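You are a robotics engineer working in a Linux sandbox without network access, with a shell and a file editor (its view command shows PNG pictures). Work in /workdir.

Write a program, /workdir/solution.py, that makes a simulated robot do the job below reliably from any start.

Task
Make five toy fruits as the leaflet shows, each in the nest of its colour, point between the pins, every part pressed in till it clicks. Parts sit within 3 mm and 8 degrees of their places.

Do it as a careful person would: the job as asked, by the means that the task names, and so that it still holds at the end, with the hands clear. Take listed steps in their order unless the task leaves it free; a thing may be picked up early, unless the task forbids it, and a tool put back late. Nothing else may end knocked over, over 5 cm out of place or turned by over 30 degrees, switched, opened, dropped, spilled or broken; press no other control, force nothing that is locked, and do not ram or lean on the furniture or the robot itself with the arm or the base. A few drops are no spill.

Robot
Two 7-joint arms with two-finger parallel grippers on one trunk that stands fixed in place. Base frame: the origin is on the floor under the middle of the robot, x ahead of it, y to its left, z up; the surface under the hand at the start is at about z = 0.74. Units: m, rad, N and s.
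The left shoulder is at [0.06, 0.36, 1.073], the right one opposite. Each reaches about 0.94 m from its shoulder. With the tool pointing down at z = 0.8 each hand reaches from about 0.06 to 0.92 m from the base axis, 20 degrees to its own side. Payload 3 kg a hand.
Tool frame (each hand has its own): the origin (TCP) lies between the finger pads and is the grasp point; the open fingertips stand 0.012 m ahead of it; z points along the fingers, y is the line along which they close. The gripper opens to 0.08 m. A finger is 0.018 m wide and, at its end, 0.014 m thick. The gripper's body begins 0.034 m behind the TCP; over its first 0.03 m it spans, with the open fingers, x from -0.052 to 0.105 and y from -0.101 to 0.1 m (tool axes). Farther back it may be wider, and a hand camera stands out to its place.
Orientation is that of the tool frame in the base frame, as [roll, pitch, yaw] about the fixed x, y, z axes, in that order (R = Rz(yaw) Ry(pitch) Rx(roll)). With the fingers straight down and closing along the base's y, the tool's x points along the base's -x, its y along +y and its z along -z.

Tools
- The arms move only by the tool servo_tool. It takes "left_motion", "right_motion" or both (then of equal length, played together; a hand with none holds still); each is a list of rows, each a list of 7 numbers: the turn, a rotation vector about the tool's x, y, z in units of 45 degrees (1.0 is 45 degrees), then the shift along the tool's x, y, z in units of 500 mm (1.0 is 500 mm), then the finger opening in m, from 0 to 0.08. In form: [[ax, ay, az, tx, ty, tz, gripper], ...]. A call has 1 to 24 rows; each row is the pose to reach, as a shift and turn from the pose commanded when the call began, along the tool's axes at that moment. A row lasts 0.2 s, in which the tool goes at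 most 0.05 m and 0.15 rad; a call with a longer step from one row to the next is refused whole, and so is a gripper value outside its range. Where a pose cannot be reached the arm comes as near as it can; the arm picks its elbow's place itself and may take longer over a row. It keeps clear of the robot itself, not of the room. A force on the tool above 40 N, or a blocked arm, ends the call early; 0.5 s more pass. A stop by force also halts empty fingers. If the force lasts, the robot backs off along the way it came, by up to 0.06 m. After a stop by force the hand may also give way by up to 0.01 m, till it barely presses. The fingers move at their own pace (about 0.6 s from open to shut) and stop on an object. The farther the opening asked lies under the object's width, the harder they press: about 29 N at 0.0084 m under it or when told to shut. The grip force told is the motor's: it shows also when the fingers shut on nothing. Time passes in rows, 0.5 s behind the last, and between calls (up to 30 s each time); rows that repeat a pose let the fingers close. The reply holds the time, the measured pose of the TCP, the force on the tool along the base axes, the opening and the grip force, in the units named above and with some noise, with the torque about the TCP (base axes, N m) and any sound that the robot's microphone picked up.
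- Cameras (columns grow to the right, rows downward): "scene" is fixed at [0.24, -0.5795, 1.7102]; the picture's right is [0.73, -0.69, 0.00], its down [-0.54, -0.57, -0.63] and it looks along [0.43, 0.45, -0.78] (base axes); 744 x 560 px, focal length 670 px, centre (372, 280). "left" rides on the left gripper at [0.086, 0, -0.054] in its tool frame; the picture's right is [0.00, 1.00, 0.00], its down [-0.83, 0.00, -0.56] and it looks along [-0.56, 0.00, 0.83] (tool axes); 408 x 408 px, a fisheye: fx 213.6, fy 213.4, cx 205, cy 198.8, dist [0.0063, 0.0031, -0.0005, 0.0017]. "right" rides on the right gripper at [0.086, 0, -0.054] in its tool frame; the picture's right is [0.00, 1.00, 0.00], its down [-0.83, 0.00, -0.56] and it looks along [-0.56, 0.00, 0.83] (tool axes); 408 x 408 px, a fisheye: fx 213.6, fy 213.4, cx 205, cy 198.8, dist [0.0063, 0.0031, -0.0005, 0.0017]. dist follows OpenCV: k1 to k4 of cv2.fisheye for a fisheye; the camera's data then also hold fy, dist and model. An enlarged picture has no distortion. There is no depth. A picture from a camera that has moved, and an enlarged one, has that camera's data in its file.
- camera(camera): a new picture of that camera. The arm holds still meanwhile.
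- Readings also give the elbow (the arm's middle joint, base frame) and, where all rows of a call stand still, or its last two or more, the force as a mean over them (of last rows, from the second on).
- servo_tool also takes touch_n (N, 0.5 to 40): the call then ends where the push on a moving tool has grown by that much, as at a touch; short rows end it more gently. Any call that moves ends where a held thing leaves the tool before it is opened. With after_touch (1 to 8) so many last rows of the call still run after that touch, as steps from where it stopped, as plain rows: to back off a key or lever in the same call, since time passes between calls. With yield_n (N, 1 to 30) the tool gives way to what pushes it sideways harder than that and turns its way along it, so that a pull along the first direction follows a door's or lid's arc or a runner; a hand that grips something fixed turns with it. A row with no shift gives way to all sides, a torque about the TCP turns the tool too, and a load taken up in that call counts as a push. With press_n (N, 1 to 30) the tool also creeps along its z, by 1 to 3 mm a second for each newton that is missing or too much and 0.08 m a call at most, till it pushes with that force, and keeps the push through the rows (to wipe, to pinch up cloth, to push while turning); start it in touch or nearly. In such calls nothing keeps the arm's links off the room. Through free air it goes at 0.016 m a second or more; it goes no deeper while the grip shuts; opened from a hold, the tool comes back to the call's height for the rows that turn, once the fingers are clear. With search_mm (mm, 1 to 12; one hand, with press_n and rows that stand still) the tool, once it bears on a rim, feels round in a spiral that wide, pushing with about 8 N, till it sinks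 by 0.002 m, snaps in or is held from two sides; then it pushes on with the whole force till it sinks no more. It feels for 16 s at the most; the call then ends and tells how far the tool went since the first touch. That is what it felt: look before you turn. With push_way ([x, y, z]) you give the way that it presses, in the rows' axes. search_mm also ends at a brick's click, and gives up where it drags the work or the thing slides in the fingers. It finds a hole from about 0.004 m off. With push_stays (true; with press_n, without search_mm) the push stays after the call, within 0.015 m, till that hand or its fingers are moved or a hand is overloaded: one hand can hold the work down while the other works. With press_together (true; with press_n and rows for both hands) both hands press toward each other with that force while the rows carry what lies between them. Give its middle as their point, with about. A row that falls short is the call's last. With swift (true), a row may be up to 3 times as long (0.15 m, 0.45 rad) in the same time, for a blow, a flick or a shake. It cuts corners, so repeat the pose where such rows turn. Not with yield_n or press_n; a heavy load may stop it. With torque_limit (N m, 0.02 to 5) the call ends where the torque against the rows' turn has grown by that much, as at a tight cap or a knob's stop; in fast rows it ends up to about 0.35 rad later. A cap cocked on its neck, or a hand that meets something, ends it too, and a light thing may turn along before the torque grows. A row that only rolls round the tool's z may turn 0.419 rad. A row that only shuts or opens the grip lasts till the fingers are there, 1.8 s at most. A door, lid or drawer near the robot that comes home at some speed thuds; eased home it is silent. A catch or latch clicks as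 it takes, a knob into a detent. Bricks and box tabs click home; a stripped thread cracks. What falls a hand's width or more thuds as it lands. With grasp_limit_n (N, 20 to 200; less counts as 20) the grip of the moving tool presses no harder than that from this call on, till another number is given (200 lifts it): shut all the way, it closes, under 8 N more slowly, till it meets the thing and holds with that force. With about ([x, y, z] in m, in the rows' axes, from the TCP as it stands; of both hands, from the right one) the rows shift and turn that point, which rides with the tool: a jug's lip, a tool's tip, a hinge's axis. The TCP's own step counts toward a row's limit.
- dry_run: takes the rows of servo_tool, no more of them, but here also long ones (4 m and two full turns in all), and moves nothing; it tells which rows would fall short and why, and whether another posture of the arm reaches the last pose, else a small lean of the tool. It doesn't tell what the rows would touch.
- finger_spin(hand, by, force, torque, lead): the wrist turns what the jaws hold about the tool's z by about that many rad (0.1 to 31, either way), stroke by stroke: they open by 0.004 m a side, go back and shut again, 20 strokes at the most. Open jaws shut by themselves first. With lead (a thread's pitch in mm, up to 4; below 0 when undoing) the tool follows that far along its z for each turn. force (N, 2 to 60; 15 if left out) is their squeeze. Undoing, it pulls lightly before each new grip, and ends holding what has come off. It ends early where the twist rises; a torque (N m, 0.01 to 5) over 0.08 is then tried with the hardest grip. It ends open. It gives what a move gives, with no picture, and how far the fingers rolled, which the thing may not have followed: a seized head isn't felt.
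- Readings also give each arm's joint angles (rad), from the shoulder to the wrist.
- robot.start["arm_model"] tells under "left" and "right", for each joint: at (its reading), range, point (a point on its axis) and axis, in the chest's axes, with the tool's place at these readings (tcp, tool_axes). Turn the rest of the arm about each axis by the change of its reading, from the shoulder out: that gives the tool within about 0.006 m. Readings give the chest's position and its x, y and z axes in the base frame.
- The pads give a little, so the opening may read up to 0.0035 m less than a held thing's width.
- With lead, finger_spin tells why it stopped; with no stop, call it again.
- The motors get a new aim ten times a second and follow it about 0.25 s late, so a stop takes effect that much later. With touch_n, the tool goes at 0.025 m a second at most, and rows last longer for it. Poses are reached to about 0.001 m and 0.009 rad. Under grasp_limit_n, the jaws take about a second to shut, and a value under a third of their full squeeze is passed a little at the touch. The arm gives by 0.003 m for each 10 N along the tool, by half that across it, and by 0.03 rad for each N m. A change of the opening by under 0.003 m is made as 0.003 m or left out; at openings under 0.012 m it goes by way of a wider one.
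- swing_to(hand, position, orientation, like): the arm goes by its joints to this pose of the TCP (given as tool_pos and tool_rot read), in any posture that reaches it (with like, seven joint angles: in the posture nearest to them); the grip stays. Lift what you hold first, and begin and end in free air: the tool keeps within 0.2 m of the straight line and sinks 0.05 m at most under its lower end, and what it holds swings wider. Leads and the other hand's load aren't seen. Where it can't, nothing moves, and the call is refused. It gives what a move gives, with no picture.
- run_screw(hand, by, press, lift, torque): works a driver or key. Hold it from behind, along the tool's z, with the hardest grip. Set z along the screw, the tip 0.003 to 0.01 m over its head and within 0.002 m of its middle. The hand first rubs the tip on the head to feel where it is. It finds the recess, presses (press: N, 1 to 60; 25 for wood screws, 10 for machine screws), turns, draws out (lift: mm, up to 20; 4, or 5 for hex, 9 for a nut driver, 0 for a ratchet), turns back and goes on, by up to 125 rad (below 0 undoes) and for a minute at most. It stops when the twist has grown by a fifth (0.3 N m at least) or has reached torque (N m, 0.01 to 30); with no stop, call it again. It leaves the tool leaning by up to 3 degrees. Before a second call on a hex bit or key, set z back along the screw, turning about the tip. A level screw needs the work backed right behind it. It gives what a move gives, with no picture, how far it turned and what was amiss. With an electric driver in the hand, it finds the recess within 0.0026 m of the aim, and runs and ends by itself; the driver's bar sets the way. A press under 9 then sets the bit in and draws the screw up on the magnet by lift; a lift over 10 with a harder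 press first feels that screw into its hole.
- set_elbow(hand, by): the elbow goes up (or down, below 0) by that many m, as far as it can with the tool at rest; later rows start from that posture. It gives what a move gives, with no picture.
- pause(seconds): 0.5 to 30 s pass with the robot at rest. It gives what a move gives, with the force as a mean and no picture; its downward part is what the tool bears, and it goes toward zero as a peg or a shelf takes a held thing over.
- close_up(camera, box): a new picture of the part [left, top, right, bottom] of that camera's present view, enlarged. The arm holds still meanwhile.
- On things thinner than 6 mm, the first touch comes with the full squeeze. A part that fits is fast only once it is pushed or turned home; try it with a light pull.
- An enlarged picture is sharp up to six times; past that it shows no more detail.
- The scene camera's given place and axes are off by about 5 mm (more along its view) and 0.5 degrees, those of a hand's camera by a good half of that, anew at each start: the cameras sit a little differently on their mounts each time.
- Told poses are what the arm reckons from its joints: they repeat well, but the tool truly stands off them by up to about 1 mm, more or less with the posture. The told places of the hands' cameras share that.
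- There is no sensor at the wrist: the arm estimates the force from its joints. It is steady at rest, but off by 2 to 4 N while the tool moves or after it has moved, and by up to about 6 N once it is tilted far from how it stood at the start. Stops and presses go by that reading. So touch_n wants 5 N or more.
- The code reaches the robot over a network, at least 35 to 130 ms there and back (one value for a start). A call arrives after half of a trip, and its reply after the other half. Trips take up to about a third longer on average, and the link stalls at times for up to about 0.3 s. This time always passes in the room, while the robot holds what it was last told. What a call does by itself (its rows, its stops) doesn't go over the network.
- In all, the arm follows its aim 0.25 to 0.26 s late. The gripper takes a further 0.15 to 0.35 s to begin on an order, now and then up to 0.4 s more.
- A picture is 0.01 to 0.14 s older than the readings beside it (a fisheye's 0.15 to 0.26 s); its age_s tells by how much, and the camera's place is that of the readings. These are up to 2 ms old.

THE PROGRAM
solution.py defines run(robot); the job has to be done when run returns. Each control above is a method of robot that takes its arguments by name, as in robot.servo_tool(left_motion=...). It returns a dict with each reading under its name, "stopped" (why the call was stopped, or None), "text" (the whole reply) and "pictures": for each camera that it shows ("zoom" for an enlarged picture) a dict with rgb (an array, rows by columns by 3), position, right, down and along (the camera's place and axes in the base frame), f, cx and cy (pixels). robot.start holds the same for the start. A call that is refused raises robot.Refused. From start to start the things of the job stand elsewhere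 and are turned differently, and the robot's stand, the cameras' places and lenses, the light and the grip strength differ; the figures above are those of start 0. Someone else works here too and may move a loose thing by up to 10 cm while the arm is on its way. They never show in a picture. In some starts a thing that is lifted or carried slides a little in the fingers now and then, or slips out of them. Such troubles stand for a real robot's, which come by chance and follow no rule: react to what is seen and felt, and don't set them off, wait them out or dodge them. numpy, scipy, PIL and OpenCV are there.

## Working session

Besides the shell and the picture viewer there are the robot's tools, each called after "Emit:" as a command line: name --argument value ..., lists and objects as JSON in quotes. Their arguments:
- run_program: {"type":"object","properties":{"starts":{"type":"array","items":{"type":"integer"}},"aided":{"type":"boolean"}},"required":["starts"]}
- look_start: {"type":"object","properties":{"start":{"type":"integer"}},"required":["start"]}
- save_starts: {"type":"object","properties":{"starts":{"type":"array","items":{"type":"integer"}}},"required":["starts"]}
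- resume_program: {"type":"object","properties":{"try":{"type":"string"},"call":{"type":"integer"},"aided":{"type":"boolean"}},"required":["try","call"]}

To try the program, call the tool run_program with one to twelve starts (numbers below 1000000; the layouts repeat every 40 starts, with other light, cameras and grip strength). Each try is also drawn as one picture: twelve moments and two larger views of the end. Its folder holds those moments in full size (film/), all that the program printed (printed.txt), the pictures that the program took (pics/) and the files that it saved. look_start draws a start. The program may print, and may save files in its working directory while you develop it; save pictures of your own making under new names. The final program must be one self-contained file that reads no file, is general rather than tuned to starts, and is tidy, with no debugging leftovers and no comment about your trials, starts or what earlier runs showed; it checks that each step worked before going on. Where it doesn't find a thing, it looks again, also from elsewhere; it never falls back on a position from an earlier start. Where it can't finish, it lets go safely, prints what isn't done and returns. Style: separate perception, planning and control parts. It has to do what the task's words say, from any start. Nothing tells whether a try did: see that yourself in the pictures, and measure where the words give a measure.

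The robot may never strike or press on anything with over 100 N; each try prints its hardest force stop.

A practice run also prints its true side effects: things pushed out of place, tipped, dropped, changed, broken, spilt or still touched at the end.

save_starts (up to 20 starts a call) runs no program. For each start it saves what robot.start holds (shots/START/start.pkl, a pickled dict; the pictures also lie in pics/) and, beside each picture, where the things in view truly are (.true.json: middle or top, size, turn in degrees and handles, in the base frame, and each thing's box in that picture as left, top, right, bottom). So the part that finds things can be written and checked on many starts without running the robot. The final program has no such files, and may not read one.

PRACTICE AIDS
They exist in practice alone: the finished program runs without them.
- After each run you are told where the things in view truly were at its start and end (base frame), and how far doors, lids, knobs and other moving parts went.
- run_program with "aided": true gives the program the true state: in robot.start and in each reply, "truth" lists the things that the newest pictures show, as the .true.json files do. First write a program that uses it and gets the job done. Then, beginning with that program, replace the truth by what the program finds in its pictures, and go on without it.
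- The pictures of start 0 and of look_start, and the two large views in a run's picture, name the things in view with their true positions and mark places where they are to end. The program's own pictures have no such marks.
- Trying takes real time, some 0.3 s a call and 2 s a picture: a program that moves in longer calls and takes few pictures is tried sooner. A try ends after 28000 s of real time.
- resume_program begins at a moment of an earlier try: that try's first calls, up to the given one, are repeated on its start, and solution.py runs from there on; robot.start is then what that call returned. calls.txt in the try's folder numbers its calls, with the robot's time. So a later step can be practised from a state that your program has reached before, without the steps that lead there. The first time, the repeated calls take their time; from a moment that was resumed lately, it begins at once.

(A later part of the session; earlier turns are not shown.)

```bash
cd /workdir && cat src/p3*.py
```

```text
# ---------------------------------------------------------------------------------------
# Planning
# ---------------------------------------------------------------------------------------

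KINDS = ("back", "sprig", "face")


@dataclass(eq=False)
class Part:
    kind: str
    colour: str
    pose: np.ndarray = None         # where it was last seen or left
    missing: bool = True            # has to be looked for
    stray: bool = False             # has to be looked at from several sides
    hidden: bool = False            # lies as expected, though a single picture did not show that
    pressed: bool = False           # has been pressed since it was last laid down
    seated: bool = False
    failed: list = field(default_factory=list)      # grasps that did not get hold of it

    def __str__(self):
        return "sprig" if self.kind == "sprig" else f"{self.colour} {self.kind} shell"

    def cloud(self):
        return transform(self.pose, SHAPES[self.kind].sparse)


@dataclass(eq=False)
class Nest:
    colour: str
    offset: float
    parts: dict                     # those that have clicked home, by kind

    def add(self, part, seat):
        part.pose, part.seated, part.stray, part.pressed = seat, True, False, False
        self.parts[part.kind] = part

    def remove_top(self):
        _, part = self.parts.popitem()
        part.seated = False
        return part


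@dataclass
class Slab:
    """A flat, rectangular thing on the table; a tray's rim stands higher than its floor."""
    pose: np.ndarray
    size: tuple
    floor: float
    rim: float

    def covers(self, point):
        return np.all(np.abs(transform(inverse(self.pose), point)[:2]) < np.array(self.size) / 2)

    def cloud(self):
        xs, ys = (np.linspace(-0.5, 0.5, int(length / 0.006)) * length for length in self.size)
        return transform(self.pose, np.vstack([grid(xs, ys[[0, -1]], [self.rim]), grid(xs[[0, -1]], ys, [self.rim]),
                                               grid(xs[::2], ys[::2], [self.floor - 3 * MM])]))


def slab_under(kind, poses):
    """The tray, rest or board on which the five parts of a kind are laid out."""
    middle, sides, yaw = cv2.minAreaRect(np.float32([pose[:2, 3] / MM for pose in poses]))
    pose = shift(middle[0] * MM, middle[1] * MM, TABLE_Z) @ turn("z", yaw + 90 * (sides[0] < sides[1]))
    return Slab(pose, *HOLDER_SLABS[kind])


class World:
    """What is known of the table and the things on it."""

    def __init__(self):
        self.jig = None
        self.leaflet = None
        self.nests = []
        self.layout = []            # kinds and poses of the parts as they were laid out
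        self.holders = []           # the slabs on which they lay
        self.parts = [Part(kind, colour) for colour in FRUIT_COLOURS for kind in ("back", "face")]
        self.parts += [Part("sprig", "leaf") for _ in FRUIT_COLOURS]

    def loose(self, colour):
        return [part for part in self.parts if part.colour == colour and not part.seated]

    def placed(self, without=()):
        """The parts whose places are known."""
        return [part for part in self.parts if not part.missing and part not in without]

    def joints(self):
        return sum(len(nest.parts) for nest in self.nests)

    def steps(self):
        """The steps that can be taken now, in the leaflet's order: one whole fruit, then the
        other four kind by kind."""
        return [(kind, nest) for batch in (self.nests[:1], self.nests[1:])
                for stage, kind in enumerate(KINDS) for nest in batch if len(nest.parts) == stage]

    def note_layout(self):
        """Remember where the holders stand, and order the parts from left to right."""
        self.layout = [(part.kind, part.pose) for part in self.placed()]
        for kind in KINDS:
            poses = [part.pose for part in self.placed() if part.kind == kind]
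            if len(poses) == len(FRUIT_COLOURS):
                self.holders.append(slab_under(kind, poses))
        self.parts.sort(key=lambda part: np.inf if part.missing else -part.pose[1, 3])

    def part_for(self, kind, nest):
        alike = [part for part in self.parts if part.kind == kind and part.colour in ("leaf", nest.colour)]
        return alike[self.nests.index(nest) if kind == "sprig" else 0]

    def label(self, nest):
        return self.jig @ shift(y=nest.offset)

    def seat(self, kind, nest):
        """Where a part belongs; one that goes on the back shell halves that shell's turn in the nest."""
        in_nest = self.label(nest) @ NEST_FROM_LABEL
        if kind == "back":
            return in_nest
        back = nest.parts["back"].pose
        return back @ SEAT_ON_BACK[kind] @ turn("z", heading(inverse(back) @ in_nest) / 2)

    def on_its_back(self, face, pose, within):
        """Whether a face shell at pose lies on its back shell, against which its rim doesn't show."""
        return any(other.colour == face.colour and distance(other.pose @ SEAT_ON_BACK["face"], pose) < within
                   for other in self.placed([face]))

    def slabs(self):
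        plate = [] if self.jig is None else [Slab(self.jig @ shift(0.036, 0, -0.012), *JIG_SLAB)]
        return self.holders + plate

    def floor(self, point):
        """Height of the table or of the slab under a point."""
        return TABLE_Z + max((slab.floor for slab in self.slabs() if slab.covers(point)), default=0)

    def lookalikes(self, colour, parts, margin):
        """Point clouds of what could be mistaken for a part of a colour: labels, prints, given parts."""
        clouds = [transform(self.label(nest), LABEL_CORNERS * MM)
                  for nest in self.nests if nest.colour == colour]
        clouds += [part.cloud() for part in parts if part.colour == colour]
        clouds = [cloud + margin * unit(cloud - cloud.mean(0)) for cloud in clouds]
        if self.leaflet is not None:
            prints = LEAFLET_POINTS[LEAFLET_POINTS[:, 2] > 0.03]
            clouds.append(transform(self.leaflet @ turn("y", LEAFLET_LEAN), prints))
        return clouds

    def assign(self, colour, sightings):
        """Match what was seen of a colour with its loose parts; those that have moved are strays."""
        parts = self.loose(colour)
        costs = np.array([[0.08 * (part.kind != kind) - 0.01 * fit.quality
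                           + (0.1 if part.pose is None else min(distance(part.pose, fit.pose), 0.1))
                           for kind, fit in sightings] for part in parts])
        matches = dict(zip(*linear_sum_assignment(costs.reshape(len(parts), len(sightings)))))
        for index, part in enumerate(parts):
            if index not in matches:
                part.missing = True
                continue
            kind, fit = sightings[matches[index]]
            pose = fit.pose if part.kind == kind else fit.pose @ turn("x", 180)
            if part.missing or distance(part.pose, pose) > 8 * MM or angle(part.pose, pose) > 20:
                part.stray = part.pose is not None or part.kind != kind or fit.quality < GOOD_FIT
                part.pose, part.missing = pose, False

    def obstacles(self, without=()):
        """A point cloud of everything that the hand should not touch, the table apart."""
        clouds = [thing.cloud() for thing in self.placed(without) + self.slabs()]
        clouds += [transform(pose, HOLDER_POINTS[kind]) for kind, pose in self.layout]
        if self.jig is not None:
            clouds.append(transform(self.jig, JIG_POINTS))
        if self.leaflet is not None:
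            clouds.append(transform(self.leaflet @ turn("y", LEAFLET_LEAN), LEAFLET_POINTS))
        return np.vstack(clouds + [np.zeros((1, 3))])


def jig_points():
    ring = np.radians(np.arange(0, 360, 15))
    nest = np.vstack([np.c_[17 * np.cos(ring), 17 * np.sin(ring), np.full(len(ring), -9)],
                      grid([19.6], [-10.5, 10.5], [-2])]) * MM
    return np.vstack([transform(shift(y=offset) @ NEST_FROM_LABEL, nest) for offset in LABEL_OFFSETS])


JIG_POINTS = jig_points()
JIG_SLAB = (0.09, 0.32), 0.012, 0.012
HOLDER_SLABS = {"back": ((0.21, 0.15), 0.004, 0.014), "sprig": ((0.3, 0.044), 0.008, 0.008),
                "face": ((0.2, 0.13), 0.009, 0.009)}
HOLDER_POINTS = {"back": np.zeros((0, 3)), "face": grid([0], [0], [0, 0.006, 0.012]),
                 "sprig": grid([-0.016, -0.003, 0.01], [-0.014, 0, 0.014], [-0.004])}
LEAFLET_POINTS = grid([-0.005], np.linspace(-0.56, 0.56, 25) * LEAFLET_SIZE[0],
                      np.linspace(0, LEAFLET_SIZE[1], 16))


def hand_boxes(opening):
    """Fingers, body, camera and wrist as boxes (pose, half sizes) in the tool's frame."""
    boxes = [(shift(0, 0, -0.067), (0.030, 0.104, 0.036)),
             (shift(-0.038, 0, -0.075), (0.017, 0.025, 0.032)),
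             (CAMERA_MOUNT @ shift(z=-0.014), (0.025, 0.025, 0.018)),
             (shift(0, 0, -0.2), (0.055, 0.055, 0.11))]
    for side in (-1, 1):
        boxes += [(shift(0, side * (opening / 2 + 0.007), 0.003), (0.0085, 0.007, 0.009)),
                  (shift(0, side * (opening / 2 + 0.011), -0.007) @ turn("x", side * 27)
                   @ shift(z=-0.012), (0.0105, 0.0045, 0.014))]
    return boxes


def clearance(tool, opening, obstacles):
    """The least gap between the hand and the obstacles or the table."""
    gaps = []
    for pose, half in hand_boxes(opening):
        pose = tool @ pose
        outside = np.abs(transform(inverse(pose), obstacles)) - half
        gaps.append(np.min(np.linalg.norm(np.maximum(outside, 0), axis=1)
                           + np.minimum(outside.max(1), 0)))
        gaps.append(pose[2, 3] - np.abs(pose[2, :3]) @ half - TABLE_Z + 3 * MM)
    return min(gaps)


class Arm:
    """The reach of one arm and the range of its last joint, from the robot's own model."""

    def __init__(self, start, side):
        model = start["arm_model"][side]
        chest = rigid(start["chest position"], np.array(start["chest axes"]).T)
        joints = transform(chest, np.array(model["point"]))
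        tool = chest @ rigid(model["tcp"], np.array(model["tool_axes"]).T)
        self.side = side
        self.shoulder = joints[1]
        self.length = np.linalg.norm(joints[3] - joints[1]) + np.linalg.norm(joints[5] - joints[3])
        wrist = transform(inverse(tool), joints[5])
        self.wrist_aside, self.wrist_back = np.hypot(*wrist[:2]), wrist[2]
        sense = np.sign(model["axis"][6][2])
        self.middle_yaw = (heading(tool @ HAND_DOWN) - self.bearing(tool)
                           + sense * np.degrees(np.mean(model["range"][6]) - model["at"][6]))
        self.yaw_range = np.degrees(np.ptp(model["range"][6])) / 2 - 10

    def bearing(self, tool):
        x, y, _ = tool[:3, 3] - self.shoulder
        return np.degrees(np.arctan2(y, x))

    def easiest_yaw(self, tool):
        """The middle of the wrist's range; a tool that lies nearly level is turned by the forearm."""
        return 0 if lies_level(tool) else self.bearing(tool) + self.middle_yaw

    def yaw(self, tool):
        """The tool's turn about the vertical, unwound the way the wrist has to make it."""
        x, y, z, w = Rotation.from_matrix((tool @ HAND_DOWN)[:3, :3]).as_quat()
        middle = self.easiest_yaw(tool)
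        return middle + (np.degrees(2 * np.arctan2(z, w)) - middle + 180) % 360 - 180

    def reserve(self, tool):
        """How much farther the arm could stretch; below 0 if it cannot take the pose."""
        if abs(self.yaw(tool) - self.easiest_yaw(tool)) > self.yaw_range:
            return -1.0
        x, y, z = transform(inverse(tool), self.shoulder)
        return self.length - np.hypot(np.hypot(x, y) - self.wrist_aside, z - self.wrist_back)

    def between(self, start, end):
        """Poses from start to end, a row apart, easing in and out."""
        yaws = self.yaw(start), self.yaw(end)
        first, last = (turn("z", -yaw) @ pose for yaw, pose in zip(yaws, (start, end)))
        swing = rotation_vector(inverse(first) @ last)
        rows = max(distance(start, end) / 0.03, (abs(yaws[1] - yaws[0]) + np.linalg.norm(swing)) / 5.4)
        shares = np.linspace(0, 1, int(rows) + 2)[1:]
        return [rigid(start[:3, 3] + s * (end - start)[:3, 3],
                      (turn("z", yaws[0] + s * (yaws[1] - yaws[0])) @ first
                       @ twist(np.r_[0, 0, 0, s * swing]))[:3, :3])
                for s in shares ** 2 * (3 - 2 * shares)]


TRAVEL_Z = TABLE_Z + 0.09
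LOOK_DISTANCE = 0.058


def look_pose(tool, point):
    """The tool, turned as given, stood back so that its camera sees a point past the fingers."""
    return rigid(point, tool[:3, :3]) @ shift(z=-LOOK_DISTANCE)


def plan_looks(arm, point, obstacles):
    """Up to three poses that show a point from different sides, and how good a set they are."""
    bearing = arm.bearing(rigid(point))
    options = []
    for yaw, tilt in grid(np.arange(-140, 141, 20), [0, 15, 30, 45]):
        tool = turn("z", bearing) @ turn("y", -tilt) @ turn("z", yaw) @ HAND_DOWN
        tool = look_pose(tool, point) @ shift(z=-0.015)
        sight = unit((tool @ CAMERA_MOUNT)[:3, 3] - point)
        if sight[2] > 0.5 and arm.reserve(tool) > 5 * MM and clearance(tool, 0.08, obstacles) > 0.012:
            options.append((tool, sight, 0.002 * (tilt + 0.5 * abs(yaw))))
    best = (-np.inf, [])
    for chosen in itertools.combinations(options, min(3, len(options))):
        tools, sights, costs = zip(*chosen) if chosen else ((), (), ())
        apart = min((np.linalg.norm(a - b) for a, b in itertools.combinations(sights, 2)), default=-1)
        if min(apart, 0.7) - sum(costs) > best[0]:
            best = (min(apart, 0.7) - sum(costs), sorted(tools, key=arm.yaw))
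    return best


def route(arm, start, end, opening, obstacles):
    """Corners of a way over the things on the table, drawn back from whatever is in the way."""
    if distance(start, end) < 0.02 and angle(start, end) < 15:
        return [end]
    best = (-np.inf, None)
    for back, extra in sorted(itertools.product((0, 0.05, 0.1, 0.2), (0, 0.03, 0.07)), key=sum):
        over = [shift(z=max(0, TRAVEL_Z + extra - pose[2, 3])) @ pose for pose in (start, end)]
        corners = [start, over[0], shift(-back) @ over[0], shift(-back) @ over[1], over[1], end]
        corners = [b for a, b in zip(corners, corners[1:]) if not np.allclose(a, b)]
        poses = [pose for a, b in zip([start] + corners, corners) for pose in arm.between(a, b)
                 if min(distance(pose, start), distance(pose, end)) > 0.015
                 or min(angle(pose, start), angle(pose, end)) > 10]
        gap = min((min(clearance(pose, opening, obstacles), 3 * arm.reserve(pose) + 0.01)
                   for pose in poses), default=1)
        if gap > 0.012:
            return corners
        best = max(best, (gap, corners), key=lambda entry: entry[0])
    return best[1]


@dataclass(frozen=True, eq=False)
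class Hold:
    """A way to grip a part: across its width, the pads bearing on a line through a point."""
    point: np.ndarray
    depth: float                    # where that line lies along the fingers, from the TCP
    width: float
    azimuths: tuple                 # turns about the part's z at which the pads still fit


def point_hold(azimuth):
    """A hold between the point of a shell and its round side."""
    x, y, _ = transform(turn("z", -azimuth), np.array([23.2 * MM, 0, 0]))
    width = SHELL_RADIUS + abs(y)
    return Hold(shift(x / 2, y - np.sign(y) * width / 2), 6.5 * MM, width, (azimuth,))


SHELL_AZIMUTHS = (0, -12, 12, -22, 22, -42, 42)
DEEP_HOLD = Hold(shift(), 6.5 * MM, 2 * SHELL_RADIUS, SHELL_AZIMUTHS)
TIP_HOLD = Hold(shift(z=MM), 10 * MM, 2 * SHELL_RADIUS, SHELL_AZIMUTHS)
LEAF_HOLD = Hold(shift(-10 * MM, 0, 0.5 * MM), PAD_MIDDLE, 39.7 * MM, (0,))
ROOT_HOLD = Hold(shift(0.5 * MM, 0, 0.5 * MM), PAD_MIDDLE, 39 * MM, (0,))
FORK_HOLD = Hold(shift(0, 2 * MM), PAD_MIDDLE, 22 * MM, (-90,))
# Holds that only serve to fetch a part out of a tight spot.
POINT_HOLDS = [point_hold(azimuth) for azimuth in (-66, 66, 90)]
SINGLE_LEAF_HOLDS = [Hold(shift(-15.8 * MM, side * 7.4 * MM, 0.5 * MM), PAD_MIDDLE, 11 * MM, (-36.5 * side,))
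                     for side in (-1, 1)]
# The giver's hold and azimuth, and the taker's, whose fingers pass each other in a handover.
HANDOVERS = {(DEEP_HOLD, 42): (DEEP_HOLD, -42), (DEEP_HOLD, -42): (DEEP_HOLD, 42),
             (LEAF_HOLD, 0): (FORK_HOLD, -90), (ROOT_HOLD, 0): (FORK_HOLD, -90),
             (FORK_HOLD, -90): (LEAF_HOLD, 0)}


@dataclass(frozen=True)
class Grasp:
    side: str
    hold: Hold
    azimuth: float
    pitch: float
    flipped: bool

    def tool(self, pose, floor=0.0):
        """The tool's pose on a part that lies at pose, with the fingertips clear of the floor."""
        tool = (pose @ turn("z", self.azimuth) @ self.hold.point @ turn("y", self.pitch)
                @ turn("z", 180 * self.flipped) @ HAND_DOWN @ shift(z=-self.hold.depth))
        tips = transform(tool, grid([-0.008, 0.008], [-0.03, 0.03], [FINGERTIP]))
        shallowest = FINGERTIP - 0.5 * MM - self.hold.depth
        return tool @ shift(z=-np.clip(floor + 0.7 * MM - tips[:, 2].min(), 0, shallowest))

    def resemblance(self, other):
        if self.hold is not other.hold or abs(self.azimuth - other.azimuth) > 15:
            return 0
        posture = (self.side, self.flipped) == (other.side, other.flipped)
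        return 1 + (posture and abs(self.pitch - other.pitch) < 8)


@dataclass
class Transfer:
    grasp: Grasp
    target: str                     # "seat", "table" or "other hand"
    goal: np.ndarray                # of the part
    cost: float


def reach_cost(arm, tool):
    reserve = arm.reserve(tool)
    return np.inf if reserve < 2 * MM else max(0, 0.02 - reserve) / MM * 2.5


def best_opening(tool, width, obstacles):
    """The opening that shares the room fairly between a part and its neighbours, and that room."""
    openings = width + np.array([9, 7, 5, 3.5]) * MM
    rooms = [min((opening - width) / 2, clearance(tool, opening, obstacles)) for opening in openings]
    return openings[np.argmax(rooms)], max(rooms)


def crowding_cost(tool, width, obstacles):
    gap = min(clearance(tool, width + 4 * MM, obstacles),
              clearance(tool @ shift(z=-LOOK_DISTANCE), 0.06, obstacles))
    return np.inf if gap < -4 * MM else max(0, 2.5 * MM - gap) / MM * 15


def free_place(world, part):
    """A place on the bare table in front of the jig."""
    others = [pose for _, pose in world.layout] + [other.pose for other in world.placed([part])]
    places = [world.jig @ shift(x, y) for x, y in grid([-0.1, -0.14, -0.18], np.linspace(-0.1, 0.2, 7))]
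    return min(places, key=lambda place: abs(place[1, 3]) + 0.5 * distance(place, world.jig)
               + 10 * max(0, 0.13 - min((distance(place, pose) for pose in others), default=1)))


def rest_poses(world, part):
    """Poses in which a part can lie on the bare table, either way up, with their costs."""
    place = free_place(world, part)
    rests = []
    for yaw, roll in grid(np.arange(-150, 181, 30), [0, 180]):
        pose = place @ turn("z", yaw) @ turn("x", roll)
        pose[2, 3] += TABLE_Z - transform(pose, SHAPES[part.kind].coarse)[:, 2].min()
        rests.append((abs(yaw) / 6 + roll, pose))
    return rests


def laying_cost(arm, tool):
    return reach_cost(arm, tool) + 0.2 * tool_lean(tool) if tool_lean(tool) < 55 else np.inf


def plan_rest(world, arm, part, grip):
    """The pose in which a held part is best laid on the table."""
    options = [(cost + laying_cost(arm, pose @ inverse(grip)), pose) for cost, pose in rest_poses(world, part)
               if clearance(pose @ inverse(grip), 0.05, np.zeros((1, 3))) > -5 * MM]
    upright_hand = rigid(free_place(world, part)[:3, 3], (HAND_DOWN @ grip)[:3, :3])
    return min(options + [(1000, upright_hand)], key=lambda entry: entry[0])[1]


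def plan_handover(world, arms, part, grasp):
    """The other hand's grasp on a held part, from its far side, and the part's pose as they meet."""
    side = next(side for side in arms if side != grasp.side)
    hold, azimuth = HANDOVERS.get((grasp.hold, grasp.azimuth), (FORK_HOLD, -90))
    pitch = 0 if abs(grasp.pitch) > 90 else 180
    place = shift(free_place(world, part)[0, 3], 0, TABLE_Z + 0.15)
    facing = turn("x", pitch - 90 * np.sign(arms[side].shoulder[1]))
    options = []
    for roll, flipped in itertools.product(range(5, 360, 10), (False, True)):
        taker, meeting = Grasp(side, hold, azimuth, pitch, flipped), place @ facing @ turn("z", roll)
        cameras = [each.tool(meeting)[:3, 0] @ unit(np.array([-1, 0, 1])) for each in (grasp, taker)]
        options.append((min(cameras), taker, meeting))
    return max(options, key=lambda entry: entry[0])[1:]


def grasps(arms, part, floor):
    """Every grasp that comes at a part from above."""
    if part.kind == "sprig":
        lies_flat = (part.pose @ LEAF_HOLD.point)[2, 3] < floor + 7 * MM
        holds = [ROOT_HOLD if lies_flat else LEAF_HOLD] + SINGLE_LEAF_HOLDS
    else:
        holds = [DEEP_HOLD] + POINT_HOLDS + [TIP_HOLD] * (part.kind == "face")
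    for hold in holds:
        for azimuth, pitch in itertools.product(hold.azimuths, range(-180, 180, 5)):
            if lean(part.pose @ turn("z", azimuth) @ turn("y", pitch)) < 53:
                for side, flipped in itertools.product(arms, (False, True)):
                    yield Grasp(side, hold, azimuth, pitch, flipped)


def picking_cost(arm, part, grasp, tool):
    cost = reach_cost(arm, tool) + 0.4 * tool_lean(tool) + 0.3 * abs(grasp.azimuth) + 60 * abs(tool[2, 1])
    if grasp.hold is LEAF_HOLD:
        # A leaf's thin edge can wedge itself into a pad unless it lies aslant on it.
        cost += 1.5 * np.clip(10 - grasp.pitch, 0, 10)
    if grasp.hold is ROOT_HOLD:
        # Flat leaves are caught by the pads' lower corners: the fingers point toward the stalk.
        cost += 200 * abs(tool[:2, 2] @ unit(part.pose[:2, 0]) - 0.31)
    return cost


def plan_transfer(world, arms, part, nest, active):
    """The cheapest next move for a part: to its seat, to the table for a new grip, or to the other
    hand, which turns it over."""
    floor = world.floor(part.pose[:3, 3])
    seat = world.seat(part.kind, nest)
    rests = rest_poses(world, part)
    rested = distance(part.pose, rests[0][1]) < 0.04
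    options = []
    for grasp in grasps(arms, part, floor):
        arm = arms[grasp.side]
        pick = grasp.tool(part.pose, floor)
        cost = (picking_cost(arm, part, grasp, pick) + 4 * (grasp.side != active)
                + 25 * sum(map(grasp.resemblance, part.failed)))
        if cost == np.inf:
            continue
        from_part = inverse(part.pose) @ pick
        covers_back = part.kind == "face" and grasp.hold is DEEP_HOLD
        if abs(grasp.azimuth) < 25 and abs(grasp.pitch) <= 40 and not covers_back:
            tool = seat @ from_part
            seating = reach_cost(arm, tool) + 0.8 * tool_lean(tool) + 12 * grasp.flipped
            options.append((Transfer(grasp, "seat", seat, cost + seating), pick))
        if abs(grasp.pitch) >= 155 and (grasp.hold, grasp.azimuth) in HANDOVERS:
            options.append((Transfer(grasp, "other hand", None, cost + 120), pick))
        for rest_cost, pose in rests:
            if pose[2, :3] @ from_part[:3, 2] < -0.55:
                idle = rested and abs(lean(pose) - lean(part.pose)) < 20
                resting = rest_cost + laying_cost(arm, pose @ from_part) + (200 if idle else 45)
                options.append((Transfer(grasp, "table", pose, cost + resting), pick))

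    beneath = list(nest.parts.values())
    at_pick = world.obstacles([part] + (beneath if lies_near(part, seat) else []))
    at_goal = world.obstacles([part] + beneath)
    best, least, crowding = None, np.inf, {}
    for option, pick in sorted(options, key=lambda entry: entry[0].cost):
        if option.cost >= least:
            break
        width = option.grasp.hold.width
        if option.grasp not in crowding:
            crowding[option.grasp] = crowding_cost(pick, width, at_pick)
        option.cost += crowding[option.grasp]
        if option.cost < least and option.goal is not None:
            option.cost += crowding_cost(option.goal @ inverse(part.pose) @ pick, width, at_goal)
        if option.cost < least:
            best, least = option, option.cost
    return best


def agree(pose, other):
    return distance(pose, other) < 3 * MM and angle(pose, other) < 6


def lies_near(part, seat):
    return distance(part.pose, seat) < 6 * MM and angle(part.pose, seat) < 20


def lies_in_place(part, seat, clicked):
    """Whether a part lies on its seat so well that a push will take it home, or that it may stay."""
    off = inverse(seat) @ part.pose
    x, y, z = off[:3, 3] / MM
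    return (np.hypot(x, y) < (3 if clicked else 2.2) and -2.5 < z < 4 and lean(off) < 7
            and abs(heading(off)) < (7 if clicked else 3.5))
```

```bash
cd /workdir && cat src/p4*.py
```

```text
# ---------------------------------------------------------------------------------------
# Control
# ---------------------------------------------------------------------------------------

EMPTY_GRIP = 1.5 * MM
# Postures with the elbow up and so away from the walls: the tool pointing down, or level and inward.
POSTURE_DOWN, POSTURE_LEVEL = [0, 0, 0, 2, 0, 1, 0], [0, 0.3, 0, 2.3, 1.7, 1.5, -0.8]


class Trouble(Exception):
    """A step did not work out; the job looks again and tries anew."""


class Link:
    """Calls to the robot, with its latest readings and a count of the joints that were heard to close."""

    def __init__(self, robot):
        self.robot = robot
        self.readings = robot.start
        self.clicks = 0

    def call(self, name, **arguments):
        try:
            reply = getattr(self.robot, name)(**arguments)
        except self.robot.Refused as refusal:
            raise Trouble(f"{name} was refused: {refusal}") from refusal
        if "left_tool_pos" in reply:
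            self.readings = reply
        sounds = " ".join(line for line in reply["text"].splitlines() if line.startswith("heard"))
        self.clicks += sounds.count("snap") + sounds.count("click") - sounds.count("pop")
        return reply


class Hand:
    """One gripper with its camera."""

    def __init__(self, link, side):
        self.link, self.side = link, side
        self.arm = Arm(link.robot.start, side)
        self.jaws = float(np.clip(self.opening, 0, 0.08))
        self.mount = CAMERA_MOUNT
        self.white = np.ones(3, np.float32)
        self.load = None                # the part that it holds
        self.grasp = None               # how that part was taken
        self.grip = None                # its pose in the tool's frame

    @property
    def pose(self):
        readings = self.link.readings
        return rigid(readings[self.side + "_tool_pos"],
                     Rotation.from_euler("xyz", readings[self.side + "_tool_rot"]).as_matrix())

    @property
    def opening(self):
        return self.link.readings[self.side + "_opening"]

    @property
    def twisted(self):
        """Whether the elbow has wandered to the side, which costs the wrist its range."""
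        return abs(self.link.readings[self.side + "_joint angles"][2]) > 0.9

    def swing(self, goal=None):
        """Draw back into free air and go from there by the joints, to arrive with the elbow up.
        Without a goal the tool stays in that place."""
        x, y, z = self.pose[:3, 3]
        if z < 0.95:
            for place in (x, y, z + 0.05), (min(x, 0.55), y, 0.97):
                self.follow(self.arm.between(self.pose, rigid(place, self.pose[:3, :3])))
        goal = self.pose if goal is None else goal
        self.link.call("swing_to", hand=self.side, position=goal[:3, 3].tolist(),
                       orientation=Rotation.from_matrix(goal[:3, :3]).as_euler("xyz").tolist(),
                       like=POSTURE_LEVEL if lies_level(goal) else POSTURE_DOWN)

    def play(self, steps, **options):
        """Play rows given as poses in the tool's present frame; return why they stopped, if so."""
        rows = [[*map(float, np.r_[rotation_vector(step) / 45, step[:3, 3] / 0.5]), self.jaws]
                for step in steps]
        stopped = self.link.call("servo_tool", **{self.side + "_motion": rows}, **options)["stopped"]
        if self.load is not None and self.opening < EMPTY_GRIP:
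            raise Trouble(f"the {self.load} slipped out of the fingers")
        return stopped

    def follow(self, poses):
        poses = poses + poses[-1:] * 2
        for first in range(0, len(poses), 16):
            here = inverse(self.pose)
            stopped = self.play([here @ pose for pose in poses[first:first + 16]])
            if stopped:
                raise Trouble(f"the {self.side} arm {stopped}")

    def move(self, *corners, exact=False):
        """Go by straight lines; an exact move then takes out what the arm fell short by."""
        legs = zip((self.pose,) + corners, corners)
        self.follow([pose for start, end in legs for pose in self.arm.between(start, end)])
        goal = corners[-1]
        for _ in range(2):
            if distance(self.pose, goal) > (0.35 * MM if exact else 5 * MM):
                self.follow(self.arm.between(self.pose, goal))
        if distance(self.pose, goal) > (2.5 * MM if exact else 20 * MM):
            raise Trouble(f"the {self.side} arm fell short")

    def feel_toward(self, goal, force=7):
        """Go ever more slowly toward a pose until it is reached; return whether the hand touched."""
        step = inverse(self.pose) @ goal
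        way = np.r_[step[:3, 3] / MM, rotation_vector(step)]
        shares = 1 - np.linspace(1, 0, 21)[1:] ** 2.2
        return bool(self.play([twist(share * way) for share in shares], touch_n=force))

    def rise(self, height):
        self.move(shift(z=height) @ self.pose)

    def back_off(self, length):
        self.move(self.pose @ shift(z=-length))

    def set_jaws(self, opening):
        if opening != self.jaws:
            self.jaws = float(min(opening, 0.08))
            self.play([np.eye(4)] * 3)

    def take(self, part, pose, grasp):
        """Shut the fingers on a part that lies at pose."""
        grip, width = inverse(self.pose) @ pose, grasp.hold.width
        self.set_jaws(0.0)
        if not -6 * MM < self.opening - width < 3 * MM:
            self.set_jaws(width + 7 * MM)
            raise Trouble(f"the fingers missed the {part}")
        self.load, self.grasp, self.grip = part, grasp, grip

    def feels_something(self):
        """Shut the fingers; return whether anything is between them."""
        self.set_jaws(0.0)
        return self.opening >= EMPTY_GRIP

    def release(self, gap=7 * MM):
        """Open the fingers a little; return the part that they held."""
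        part, self.load = self.load, None
        self.set_jaws(self.opening + gap)
        return part

    def push_down(self):
        """Push straight down, harder and harder until something clicks."""
        clicks = self.link.clicks
        for force in (16, 23, 30):
            if self.link.clicks <= clicks:
                down = [float(-component) for component in self.pose[2, :3]]
                self.play([np.eye(4)] * 10, press_n=force, push_way=down)

    def look(self, point, radius):
        """An enlarged picture of what lies within a radius of a point."""
        camera = self.pose @ self.mount
        lens = self.link.robot.start["pictures"][self.side]
        size = np.array(lens["rgb"].shape[1::-1])
        local = transform(inverse(camera), point)
        off_axis = np.arctan2(np.hypot(*local[:2]), local[2])
        middle = unit(local[:2]) * off_axis * lens["f"] + [lens["cx"], lens["cy"]]
        half = np.clip(np.arctan(radius / np.linalg.norm(local)) * lens["f"], 30, 140)
        middle = np.clip(middle, half, size - half)
        box = [int(round(value)) for value in (*(middle - half), *(middle + half))]
        picture = self.link.call("close_up", camera=self.side, box=box)["pictures"]["zoom"]
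        fingers = [transform(self.pose, cloud) for cloud in finger_clouds(self.opening)]
        return View(picture, camera, self.white).without(fingers)

    def calibrate(self):
        """Learn the camera's tint and, from the pads that it sees, its true place on the hand."""
        picture = self.link.call("camera", camera=self.side)["pictures"][self.side]
        self.white = white_balance(picture["rgb"][40:230, 60:350])
        views = [self.look(transform(self.pose, np.array([0, side * (self.opening / 2 + 0.005), 0.003])),
                           0.02) for side in (-1, 1)]
        for view in views:
            view.pose, view.blind = CAMERA_MOUNT, 0 * view.blind
        fit = calibrate_mount(views, self.opening)
        if fit.quality > 0.6:
            self.mount = fit.pose
        return fit.quality > 0.6
```

```bash
cd /workdir && cat src/p5*.py
```

```text
PATIENCE = 16       # moves spent on a step before it is put off, and again before it is given up
# Places from which the table is searched, group by group.
VANTAGES = [[(0.58, -0.3, 1.0), (0.58, 0.15, 1.0)]]
VANTAGES += [[(x, y, 0.94)] for x in (0.68, 0.48) for y in (-0.1, -0.42, 0.25)]
# Where on a lying part the fingertips press, and how far apart they stand for it.
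FINGERTIP_PRESS = {"back": (shift(z=0.8 * MM), 0.018), "sprig": (shift(4.4 * MM, 0, 3.3 * MM), 0.0),
                   "face": (shift(z=16.8 * MM), 0.0)}


class Job:
    def __init__(self, robot):
        self.link = Link(robot)
        self.hands = {side: Hand(self.link, side) for side in ("left", "right")}
        self.arms = {side: hand.arm for side, hand in self.hands.items()}
        self.world = World()
        self.active = None

    @property
    def new_joints(self):
        """How many more joints were heard to close than are on record; below 0 after one has popped."""
        return self.link.clicks - self.world.joints()

    # Moving about

    def travel(self, hand, goal):
        if lies_level(goal) != lies_level(hand.pose):
            turned = goal if lies_level(goal) else HAND_DOWN
            hand.swing(rigid((0.5, 0.45 * hand.arm.shoulder[1], 1.0), turned[:3, :3]))
        obstacles = self.world.obstacles([each.load for each in self.hands.values()])
        hand.move(*route(hand.arm, hand.pose, goal, hand.opening, obstacles))

    def park(self, hand):
        home = shift(0.42, 1.25 * hand.arm.shoulder[1], 1.0) @ HAND_DOWN
        if distance(hand.pose, home) > 0.03:
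            self.travel(hand, home)
        if hand.twisted:
            hand.swing()

    def take_hand(self, side):
        """Give one hand the table, with the other out of its way."""
        for hand in self.hands.values():
            if hand.side != side or (hand.twisted and hand.load is None):
                self.park(hand)
        self.active = side
        return self.hands[side]

    def nearest_hand(self, tool):
        """The hand that takes a pose with ease, the one at work if it can."""
        return self.take_hand(max(self.arms, key=lambda side: min(self.arms[side].reserve(tool), 0.02)
                                  + 0.01 * (side == self.active)))

    # Finding things

    def scan(self, place):
        """Pictures of the table round a place, from above it."""
        hand = self.take_hand("left" if place[1] > 0 else "right")
        hand.set_jaws(0.08)
        self.travel(hand, shift(*place) @ HAND_DOWN)
        camera = (hand.pose @ hand.mount)[:3, 3]
        tiles = camera + grid([0.12, 0.75], [-0.58, 0, 0.58], [-1]) * (camera[2] - PART_Z)
        return hand, [hand.look(tile, 0.45 * np.linalg.norm(tile - camera)) for tile in tiles]

    def calibrate_cameras(self):
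        for hand in self.hands.values():
            hand.set_jaws(0.08)
            self.park(hand)
        for side, hand in self.hands.items():
            for x in (0.42, 0.34, 0.5):
                self.travel(hand, shift(x, 0.7 * hand.arm.shoulder[1], 0.92) @ HAND_DOWN)
                if hand.calibrate():
                    break
            else:
                raise Trouble(f"the {side} camera does not show the finger pads")

    def locate_leaflet(self):
        hand = self.take_hand("right")
        target = np.array([0.92, -0.1, TABLE_Z + 0.08])
        views = []
        for y in (0.02, -0.26):
            yaw = np.degrees(np.arctan2(target[1] - y, 0.42))
            self.travel(hand, shift(0.52, y, 1.02) @ turn("z", yaw) @ turn("y", -28) @ HAND_DOWN)
            views.append(hand.look(target, 0.4))
        fit = find_leaflet(views)
        if fit.quality > 0.15:
            self.world.leaflet = fit.pose

    def locate_jig(self):
        for place in itertools.chain(*VANTAGES):
            guess = rough_jig(self.scan(place)[1])
            above = shift(*np.clip(guess[:2, 3], -0.45, 0.68), 0.95) @ HAND_DOWN
            hand = self.nearest_hand(above)
            self.travel(hand, above)
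            view = hand.look(guess[:3, 3], 0.19)
            fit = fit_jig(view, guess, 6)
            colours = label_colours(view, fit.pose)
            if fit.quality > FAIR_FIT and len(set(colours)) == len(colours):
                self.world.jig = fit.pose
                self.world.nests = [Nest(*pair, {}) for pair in zip(colours, LABEL_OFFSETS)]
                return
        raise Trouble("the jig was not found")

    def glimpse(self, place, sightings, patches):
        """Scan from a place; add the parts that lie level to sightings, other colour to patches."""
        world = self.world
        hand, views = self.scan(place)
        for colour, seen in sightings.items():
            seated = [part for part in world.parts if part.seated]
            hidden = world.lookalikes(colour, seated, 4 * MM)
            tried = []
            for spot in (spot for view in views for spot in coloured_spots(view.without(hidden), colour)):
                known = tried + [fit.pose[:3, 3] for _, fit in seen]
                if not on_table(spot) or any(np.linalg.norm(spot - other) < 0.022 for other in known):
                    continue
                tried.append(spot)
                kind, fit = identify(hand.look(spot, 0.045).without(hidden), colour, spot)
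                if fit.quality < GOOD_FIT or not on_table(fit.pose[:3, 3]):
                    patches[colour].append((fit.quality, spot))
                elif all(distance(fit.pose, other.pose) > 0.012 for _, other in seen):
                    seen.append((kind, fit))

    def survey(self, needed):
        """Find the loose parts anew, from more and more places until the needed ones are there."""
        world = self.world
        sightings = {colour: [] for colour in COLOURS if world.loose(colour)}
        inspected = []
        for places in VANTAGES:
            patches = {colour: [] for colour in sightings}
            for place in places:
                self.glimpse(place, sightings, patches)
            for colour, seen in sightings.items():
                world.assign(colour, seen)
            for part in needed:
                if part.missing and self.search(part, patches[part.colour], inspected):
                    sightings[part.colour].append((part.kind, Fit(part.pose, 1.0)))
            if not any(part.missing for part in needed):
                return
        # A part that shows clearly nowhere is half hidden, as a sprig is that stands in a shell.
        for part, _, fit in sorted(inspected, key=lambda entry: -entry[2].quality):
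            if part.missing and fit.quality >= POOR_FIT:
                part.pose, part.missing, part.hidden = fit.pose, False, True

    def search(self, part, patches, inspected):
        """Inspect the likeliest patches, and the place where a part was lost, until it is found."""
        spots = [spot for _, spot in sorted(patches, key=lambda entry: -entry[0])[:3]]
        spots += [] if part.pose is None else [np.r_[part.pose[:2, 3], PART_Z]]
        for spot in spots:
            known = [place for other, place, _ in inspected if other is part]
            known += [other.pose[:3, 3] for other in self.world.loose(part.colour) if not other.missing]
            if all(np.linalg.norm(spot - place) > 0.02 for place in known):
                inspected.append((part, spot, self.inspect(part, spot)))
                if not part.missing:
                    return True
        return False

    def look_at(self, hand, part, point, radius):
        """A picture for measuring a part, blind to other things of its colour."""
        hidden = self.world.lookalikes(part.colour, self.world.placed([part]), 1.5 * MM)
        return hand.look(point, radius).without(hidden)

    def inspect(self, part, spot):
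        """Measure a part that may lie in any way near a spot, looking from several sides."""
        obstacles = self.world.obstacles()
        looks = {side: plan_looks(arm, spot, obstacles) for side, arm in self.arms.items()}
        hand = self.take_hand(max(looks, key=lambda side: looks[side][0] + 0.1 * (side == self.active)))
        hand.set_jaws(0.08)
        views = []
        for tool in looks[hand.side][1]:
            self.travel(hand, tool)
            views.append(self.look_at(hand, part, spot, 0.05))
        fit = find_tumbled(views, part.kind, part.colour, spot) if views else Fit(None, 0.0)
        if part.kind == "face" and fit.quality > 0 and self.world.on_its_back(part, fit.pose, 3 * MM):
            fit = find_level(views, part.kind, part.colour, fit.pose[:3, 3])
        part.hidden = fit.quality >= POOR_FIT and not part.missing and agree(fit.pose, part.pose)
        part.missing, part.stray = not (part.hidden or fit.quality >= FAIR_FIT), False
        if not part.missing:
            part.pose = fit.pose
        return fit

    def confirm(self, hand, part):
        """Measure a loose part anew from close by; it is a stray unless it lies much as expected."""
        view = self.look_at(hand, part, part.pose[:3, 3], 0.038)
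        fit = find_part([view], part.kind, part.colour, around(part.pose, [0], [-20, 20]), 0.02,
                        spread=(4, 4, 4, 2, 2, 10))
        if part.kind == "face" and lean(fit.pose) < 20 and self.world.on_its_back(part, fit.pose, 10 * MM):
            fit.pose = align_groove(view, fit.pose)
        clear = fit.quality >= (FAIR_FIT if agree(fit.pose, part.pose) else GOOD_FIT)
        if clear:
            part.pose = fit.pose
        part.stray, part.hidden = not (clear or part.hidden), False
        return not part.stray

    def measure_seat(self, hand, kind, nest, tool):
        """Measure a seat from close by with the hand that is to use it, turned as it will be."""
        world = self.world
        if kind == "back":
            label = world.label(nest)[:3, 3]
            self.travel(hand, look_pose(tool, label + [0, 0, 0.01]))
            fit = fit_jig(hand.look(label, 0.07), world.jig, 2)
            if fit.quality > 0.45:
                world.jig = fit.pose
        else:
            back = nest.parts["back"]
            self.travel(hand, look_pose(tool, back.pose[:3, 3]))
            fit = fit_outline([hand.look(back.pose[:3, 3], 0.032)], SHAPES["back"], back.colour, back.pose,
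                              np.array([2, 2, 0.5, 0.3, 0.3, 3]), visible=lambda points: points[:, 2] > -4 * MM)
            if fit.quality > 0.5:
                back.pose = fit.pose
        return world.seat(kind, nest)

    def check_grip(self, hand, strict=True):
        """Measure how the held part sits in the fingers; if strict, only a small slide will do."""
        part, guess = hand.load, hand.pose @ hand.grip
        fit = find_held(self.look_at(hand, part, guess[:3, 3], 0.03), part.kind, part.colour, guess)
        slide = max(distance(fit.pose, guess) / (2 * MM), angle(fit.pose, guess) / 4) if strict else 0
        if slide > 3 or fit.quality < (FAIR_FIT if slide < 1 else GOOD_FIT):
            raise Trouble(f"the {part} has shifted in the fingers")
        hand.grip = inverse(hand.pose) @ fit.pose

    # Handling parts

    def approach(self, hand, part, tool):
        """Look at a part from behind the pose that is to take it; return whether it lies as planned."""
        planned = part.pose
        hand.set_jaws(0.06)
        self.travel(hand, look_pose(tool, planned[:3, 3]))
        return self.confirm(hand, part) and distance(part.pose, planned) < 0.01 and angle(part.pose, planned) < 12

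    def pick(self, hand, part, grasp):
        """Grip and lift a part that the hand has approached."""
        world = self.world
        for other in world.placed([part]):
            if not other.seated and distance(other.pose, part.pose) < 0.075:
                self.confirm(hand, other)
        tool = grasp.tool(part.pose, world.floor(part.pose[:3, 3]) - 2 * MM)
        part.failed.append(grasp)
        hand.set_jaws(best_opening(tool, grasp.hold.width, world.obstacles([part]))[0])
        hand.move(tool @ shift(z=-0.028), exact=True)
        hand.feel_toward(tool)
        if (inverse(hand.pose) @ grasp.tool(part.pose))[2, 3] + grasp.hold.depth > FINGERTIP + 2.5 * MM:
            raise Trouble(f"the fingers met something beside the {part}")
        hand.take(part, part.pose, grasp)
        part.pressed = False
        hand.rise(0.035)
        part.failed.clear()

    def stand_back(self, hand, part, pose):
        """Leave a part that was let go at pose, and measure how it has come to lie."""
        part.pose = pose
        hand.move(look_pose(hand.pose, pose[:3, 3]))
        hand.set_jaws(0.06)
        self.confirm(hand, part)

    def set_down(self, hand, goal=None):
        """Lay the held part on the table, by touch."""
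        if goal is None:
            goal = plan_rest(self.world, hand.arm, hand.load, hand.grip)
        tool = goal @ inverse(hand.grip)
        self.travel(hand, shift(z=0.03) @ tool)
        hand.feel_toward(shift(z=-3 * MM) @ tool, force=6)
        self.stand_back(hand, hand.release(), goal)

    def hand_over(self, giver, wedged=False):
        """Pass the held part to the other hand, which lays it down turned over. A leaf that is
        wedged in a pad is twisted out of it."""
        part = giver.load
        taking, meeting = plan_handover(self.world, self.arms, part, giver.grasp)
        taker = self.hands[taking.side]
        taker.set_jaws(taking.hold.width + 0.012)
        self.travel(giver, meeting @ inverse(giver.grip))
        self.travel(taker, taking.tool(meeting) @ shift(z=-0.08))
        self.check_grip(giver, strict=False)
        pose = giver.pose @ giver.grip
        taker.move(taking.tool(pose) @ shift(z=-0.028), exact=True)
        if taker.feel_toward(taking.tool(pose)):
            raise Trouble(f"the hands touched while passing the {part}")
        taker.take(part, pose, taking)
        if wedged:
            pivot = giver.pose @ shift(z=giver.grasp.hold.depth)
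            wrung = pivot @ turn("y", 20 if giver.grasp.flipped else -20) @ inverse(pivot) @ giver.pose
            giver.feel_toward(wrung, force=20)
        giver.release(gap=0.08)
        if giver.feel_toward(giver.pose @ shift(z=-0.025), force=15):
            taker.release(gap=0.08)
            part.stray = True
            raise Trouble(f"the {part} sticks to the {giver.side} hand")
        giver.back_off(0.06)
        self.set_down(self.take_hand(taker.side))

    def place(self, hand, nest):
        """Lay the held part on its seat, without pressing it."""
        part = hand.load
        seat = self.measure_seat(hand, part.kind, nest, self.world.seat(part.kind, nest) @ inverse(hand.grip))
        self.check_grip(hand)
        tool = seat @ inverse(hand.grip)
        hand.move(shift(z=0.03) @ tool)
        if hand.feel_toward(shift(z=6 * MM) @ tool, force=8):
            raise Trouble(f"the {part} met something above its seat")
        for height in (6 * MM, 1 * MM):
            hand.move(shift(z=height) @ tool, exact=True)
        self.stand_back(hand, hand.release(), seat)

    def ready(self, part, nest):
        """Whether a part only wants pressing."""
        return not part.pressed and lies_in_place(part, self.world.seat(part.kind, nest), self.new_joints > 0)

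    def press_home(self, part, nest):
        """Press a part that lies on its seat with the fingertips, if a last look finds it in place."""
        seat = self.world.seat(part.kind, nest)
        hand = self.nearest_hand(seat @ HAND_DOWN)
        if not (self.approach(hand, part, seat @ HAND_DOWN) and self.ready(part, nest)):
            return
        touch, opening = FINGERTIP_PRESS[part.kind]
        tool = rigid((part.pose @ touch)[:3, 3], seat[:3, :3]) @ HAND_DOWN @ shift(z=-FINGERTIP)
        hand.set_jaws(opening)
        self.travel(hand, shift(z=0.03) @ tool)
        hand.move(shift(z=4 * MM) @ tool, exact=True)
        part.pressed = part.stray = True
        hand.push_down()
        if self.new_joints > 0:
            nest.add(part, seat)
            self.link.clicks = self.world.joints()
        hand.rise(0.035)

    def transfer(self, part, nest):
        """Take a part one move nearer to its seat."""
        plan = plan_transfer(self.world, self.arms, part, nest, self.active)
        if plan is None:
            part.stray = True
            raise Trouble(f"neither hand can take the {part}")
        hand = self.take_hand(plan.grasp.side)
        as_planned = self.approach(hand, part, plan.grasp.tool(part.pose))
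        if not as_planned or self.ready(part, nest):
            return
        self.pick(hand, part, plan.grasp)
        if self.new_joints < 0:
            raise Trouble(f"a joint popped as the {part} was lifted")
        if plan.target == "seat":
            self.place(hand, nest)
        elif plan.target == "table":
            self.set_down(hand, plan.goal)
        else:
            self.hand_over(hand)

    def clear_hands(self):
        """After trouble: draw the hands back, and lay down or give up what they hold."""
        self.link.call("pause", seconds=1.5)
        for hand in sorted(self.hands.values(), key=lambda hand: hand.load is not None):
            part = hand.load
            if part is not None and hand.opening < EMPTY_GRIP:
                part.pose, part.missing, hand.load = hand.pose @ hand.grip, True, None
            if hand.load is not None and self.new_joints > 0:
                self.stand_back(hand, hand.release(), hand.pose @ hand.grip)
            if hand.load is None and (hand.pose[2, 3] < TRAVEL_Z - 0.02 or lies_level(hand.pose)):
                hand.back_off(0.04)
            if hand.twisted:
                hand.swing()
            if hand.load is not None:
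                self.set_down(self.take_hand(hand.side))

    def recover(self):
        for _ in range(3):
            try:
                return self.clear_hands()
            except Trouble as trouble:
                print(f"While recovering: {trouble}")
        for hand in self.hands.values():
            if hand.load is not None:
                hand.load.missing = True
                hand.release()

    # The job

    def locate(self, part):
        """Look for a part if its place is in doubt; return whether it is known."""
        for hand in self.hands.values():
            if part.kind == "sprig" and (part.stray or part.missing) and hand.feels_something():
                hand.load = part
                self.hand_over(self.take_hand(hand.side), wedged=True)
        for _ in range(3):
            if part.stray and not part.missing:
                self.inspect(part, part.pose[:3, 3])
            if part.missing:
                self.survey([part])
            if part.missing or not part.stray:
                break
        return not part.missing

    def advance(self, kind, nest):
        """Make the next move toward getting a part clicked home; return whether it was found."""
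        part = self.world.part_for(kind, nest)
        if not self.locate(part):
            print(f"The {kind} of the {nest.colour} fruit was not found.")
            return False
        if self.ready(part, nest):
            self.press_home(part, nest)
        else:
            self.transfer(part, nest)
        return True

    def review(self):
        """After a joint was heard to pop, go over the topmost parts until the loose one is found."""
        for nest in self.world.nests:
            if nest.parts and self.new_joints < 0:
                part = nest.remove_top()
                self.press_home(part, nest)
                if part.pressed:
                    nest.add(part, self.world.seat(part.kind, nest))
        self.link.clicks = max(self.link.clicks, self.world.joints())

    def work(self):
        world = self.world
        self.calibrate_cameras()
        self.locate_leaflet()
        self.locate_jig()
        self.survey(world.parts)
        world.note_layout()
        moves = Counter()
        while True:
            try:
                self.review()
                steps = [step for step in world.steps() if moves[step] < 2 * PATIENCE]
                if not steps:
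                    return
                step = min(steps, key=lambda step: moves[step] >= PATIENCE)
                moves[step] += 1
                if not self.advance(*step):
                    moves[step] += PATIENCE
            except Trouble as trouble:
                print(f"Trouble: {trouble}")
                self.recover()

    def finish(self):
        undone = [f"{nest.colour} {kind}" for nest in self.world.nests for kind in KINDS
                  if kind not in nest.parts]
        if self.world.nests:
            print("Not done: " + ", ".join(undone) if undone else "All five fruits are made.")
        for hand in self.hands.values():
            self.park(hand)


def run(robot):
    job = Job(robot)
    for stage in (job.work, job.finish):
        try:
            stage()
        except Trouble as trouble:
            print(f"Not done: {trouble}")
            job.recover()
```

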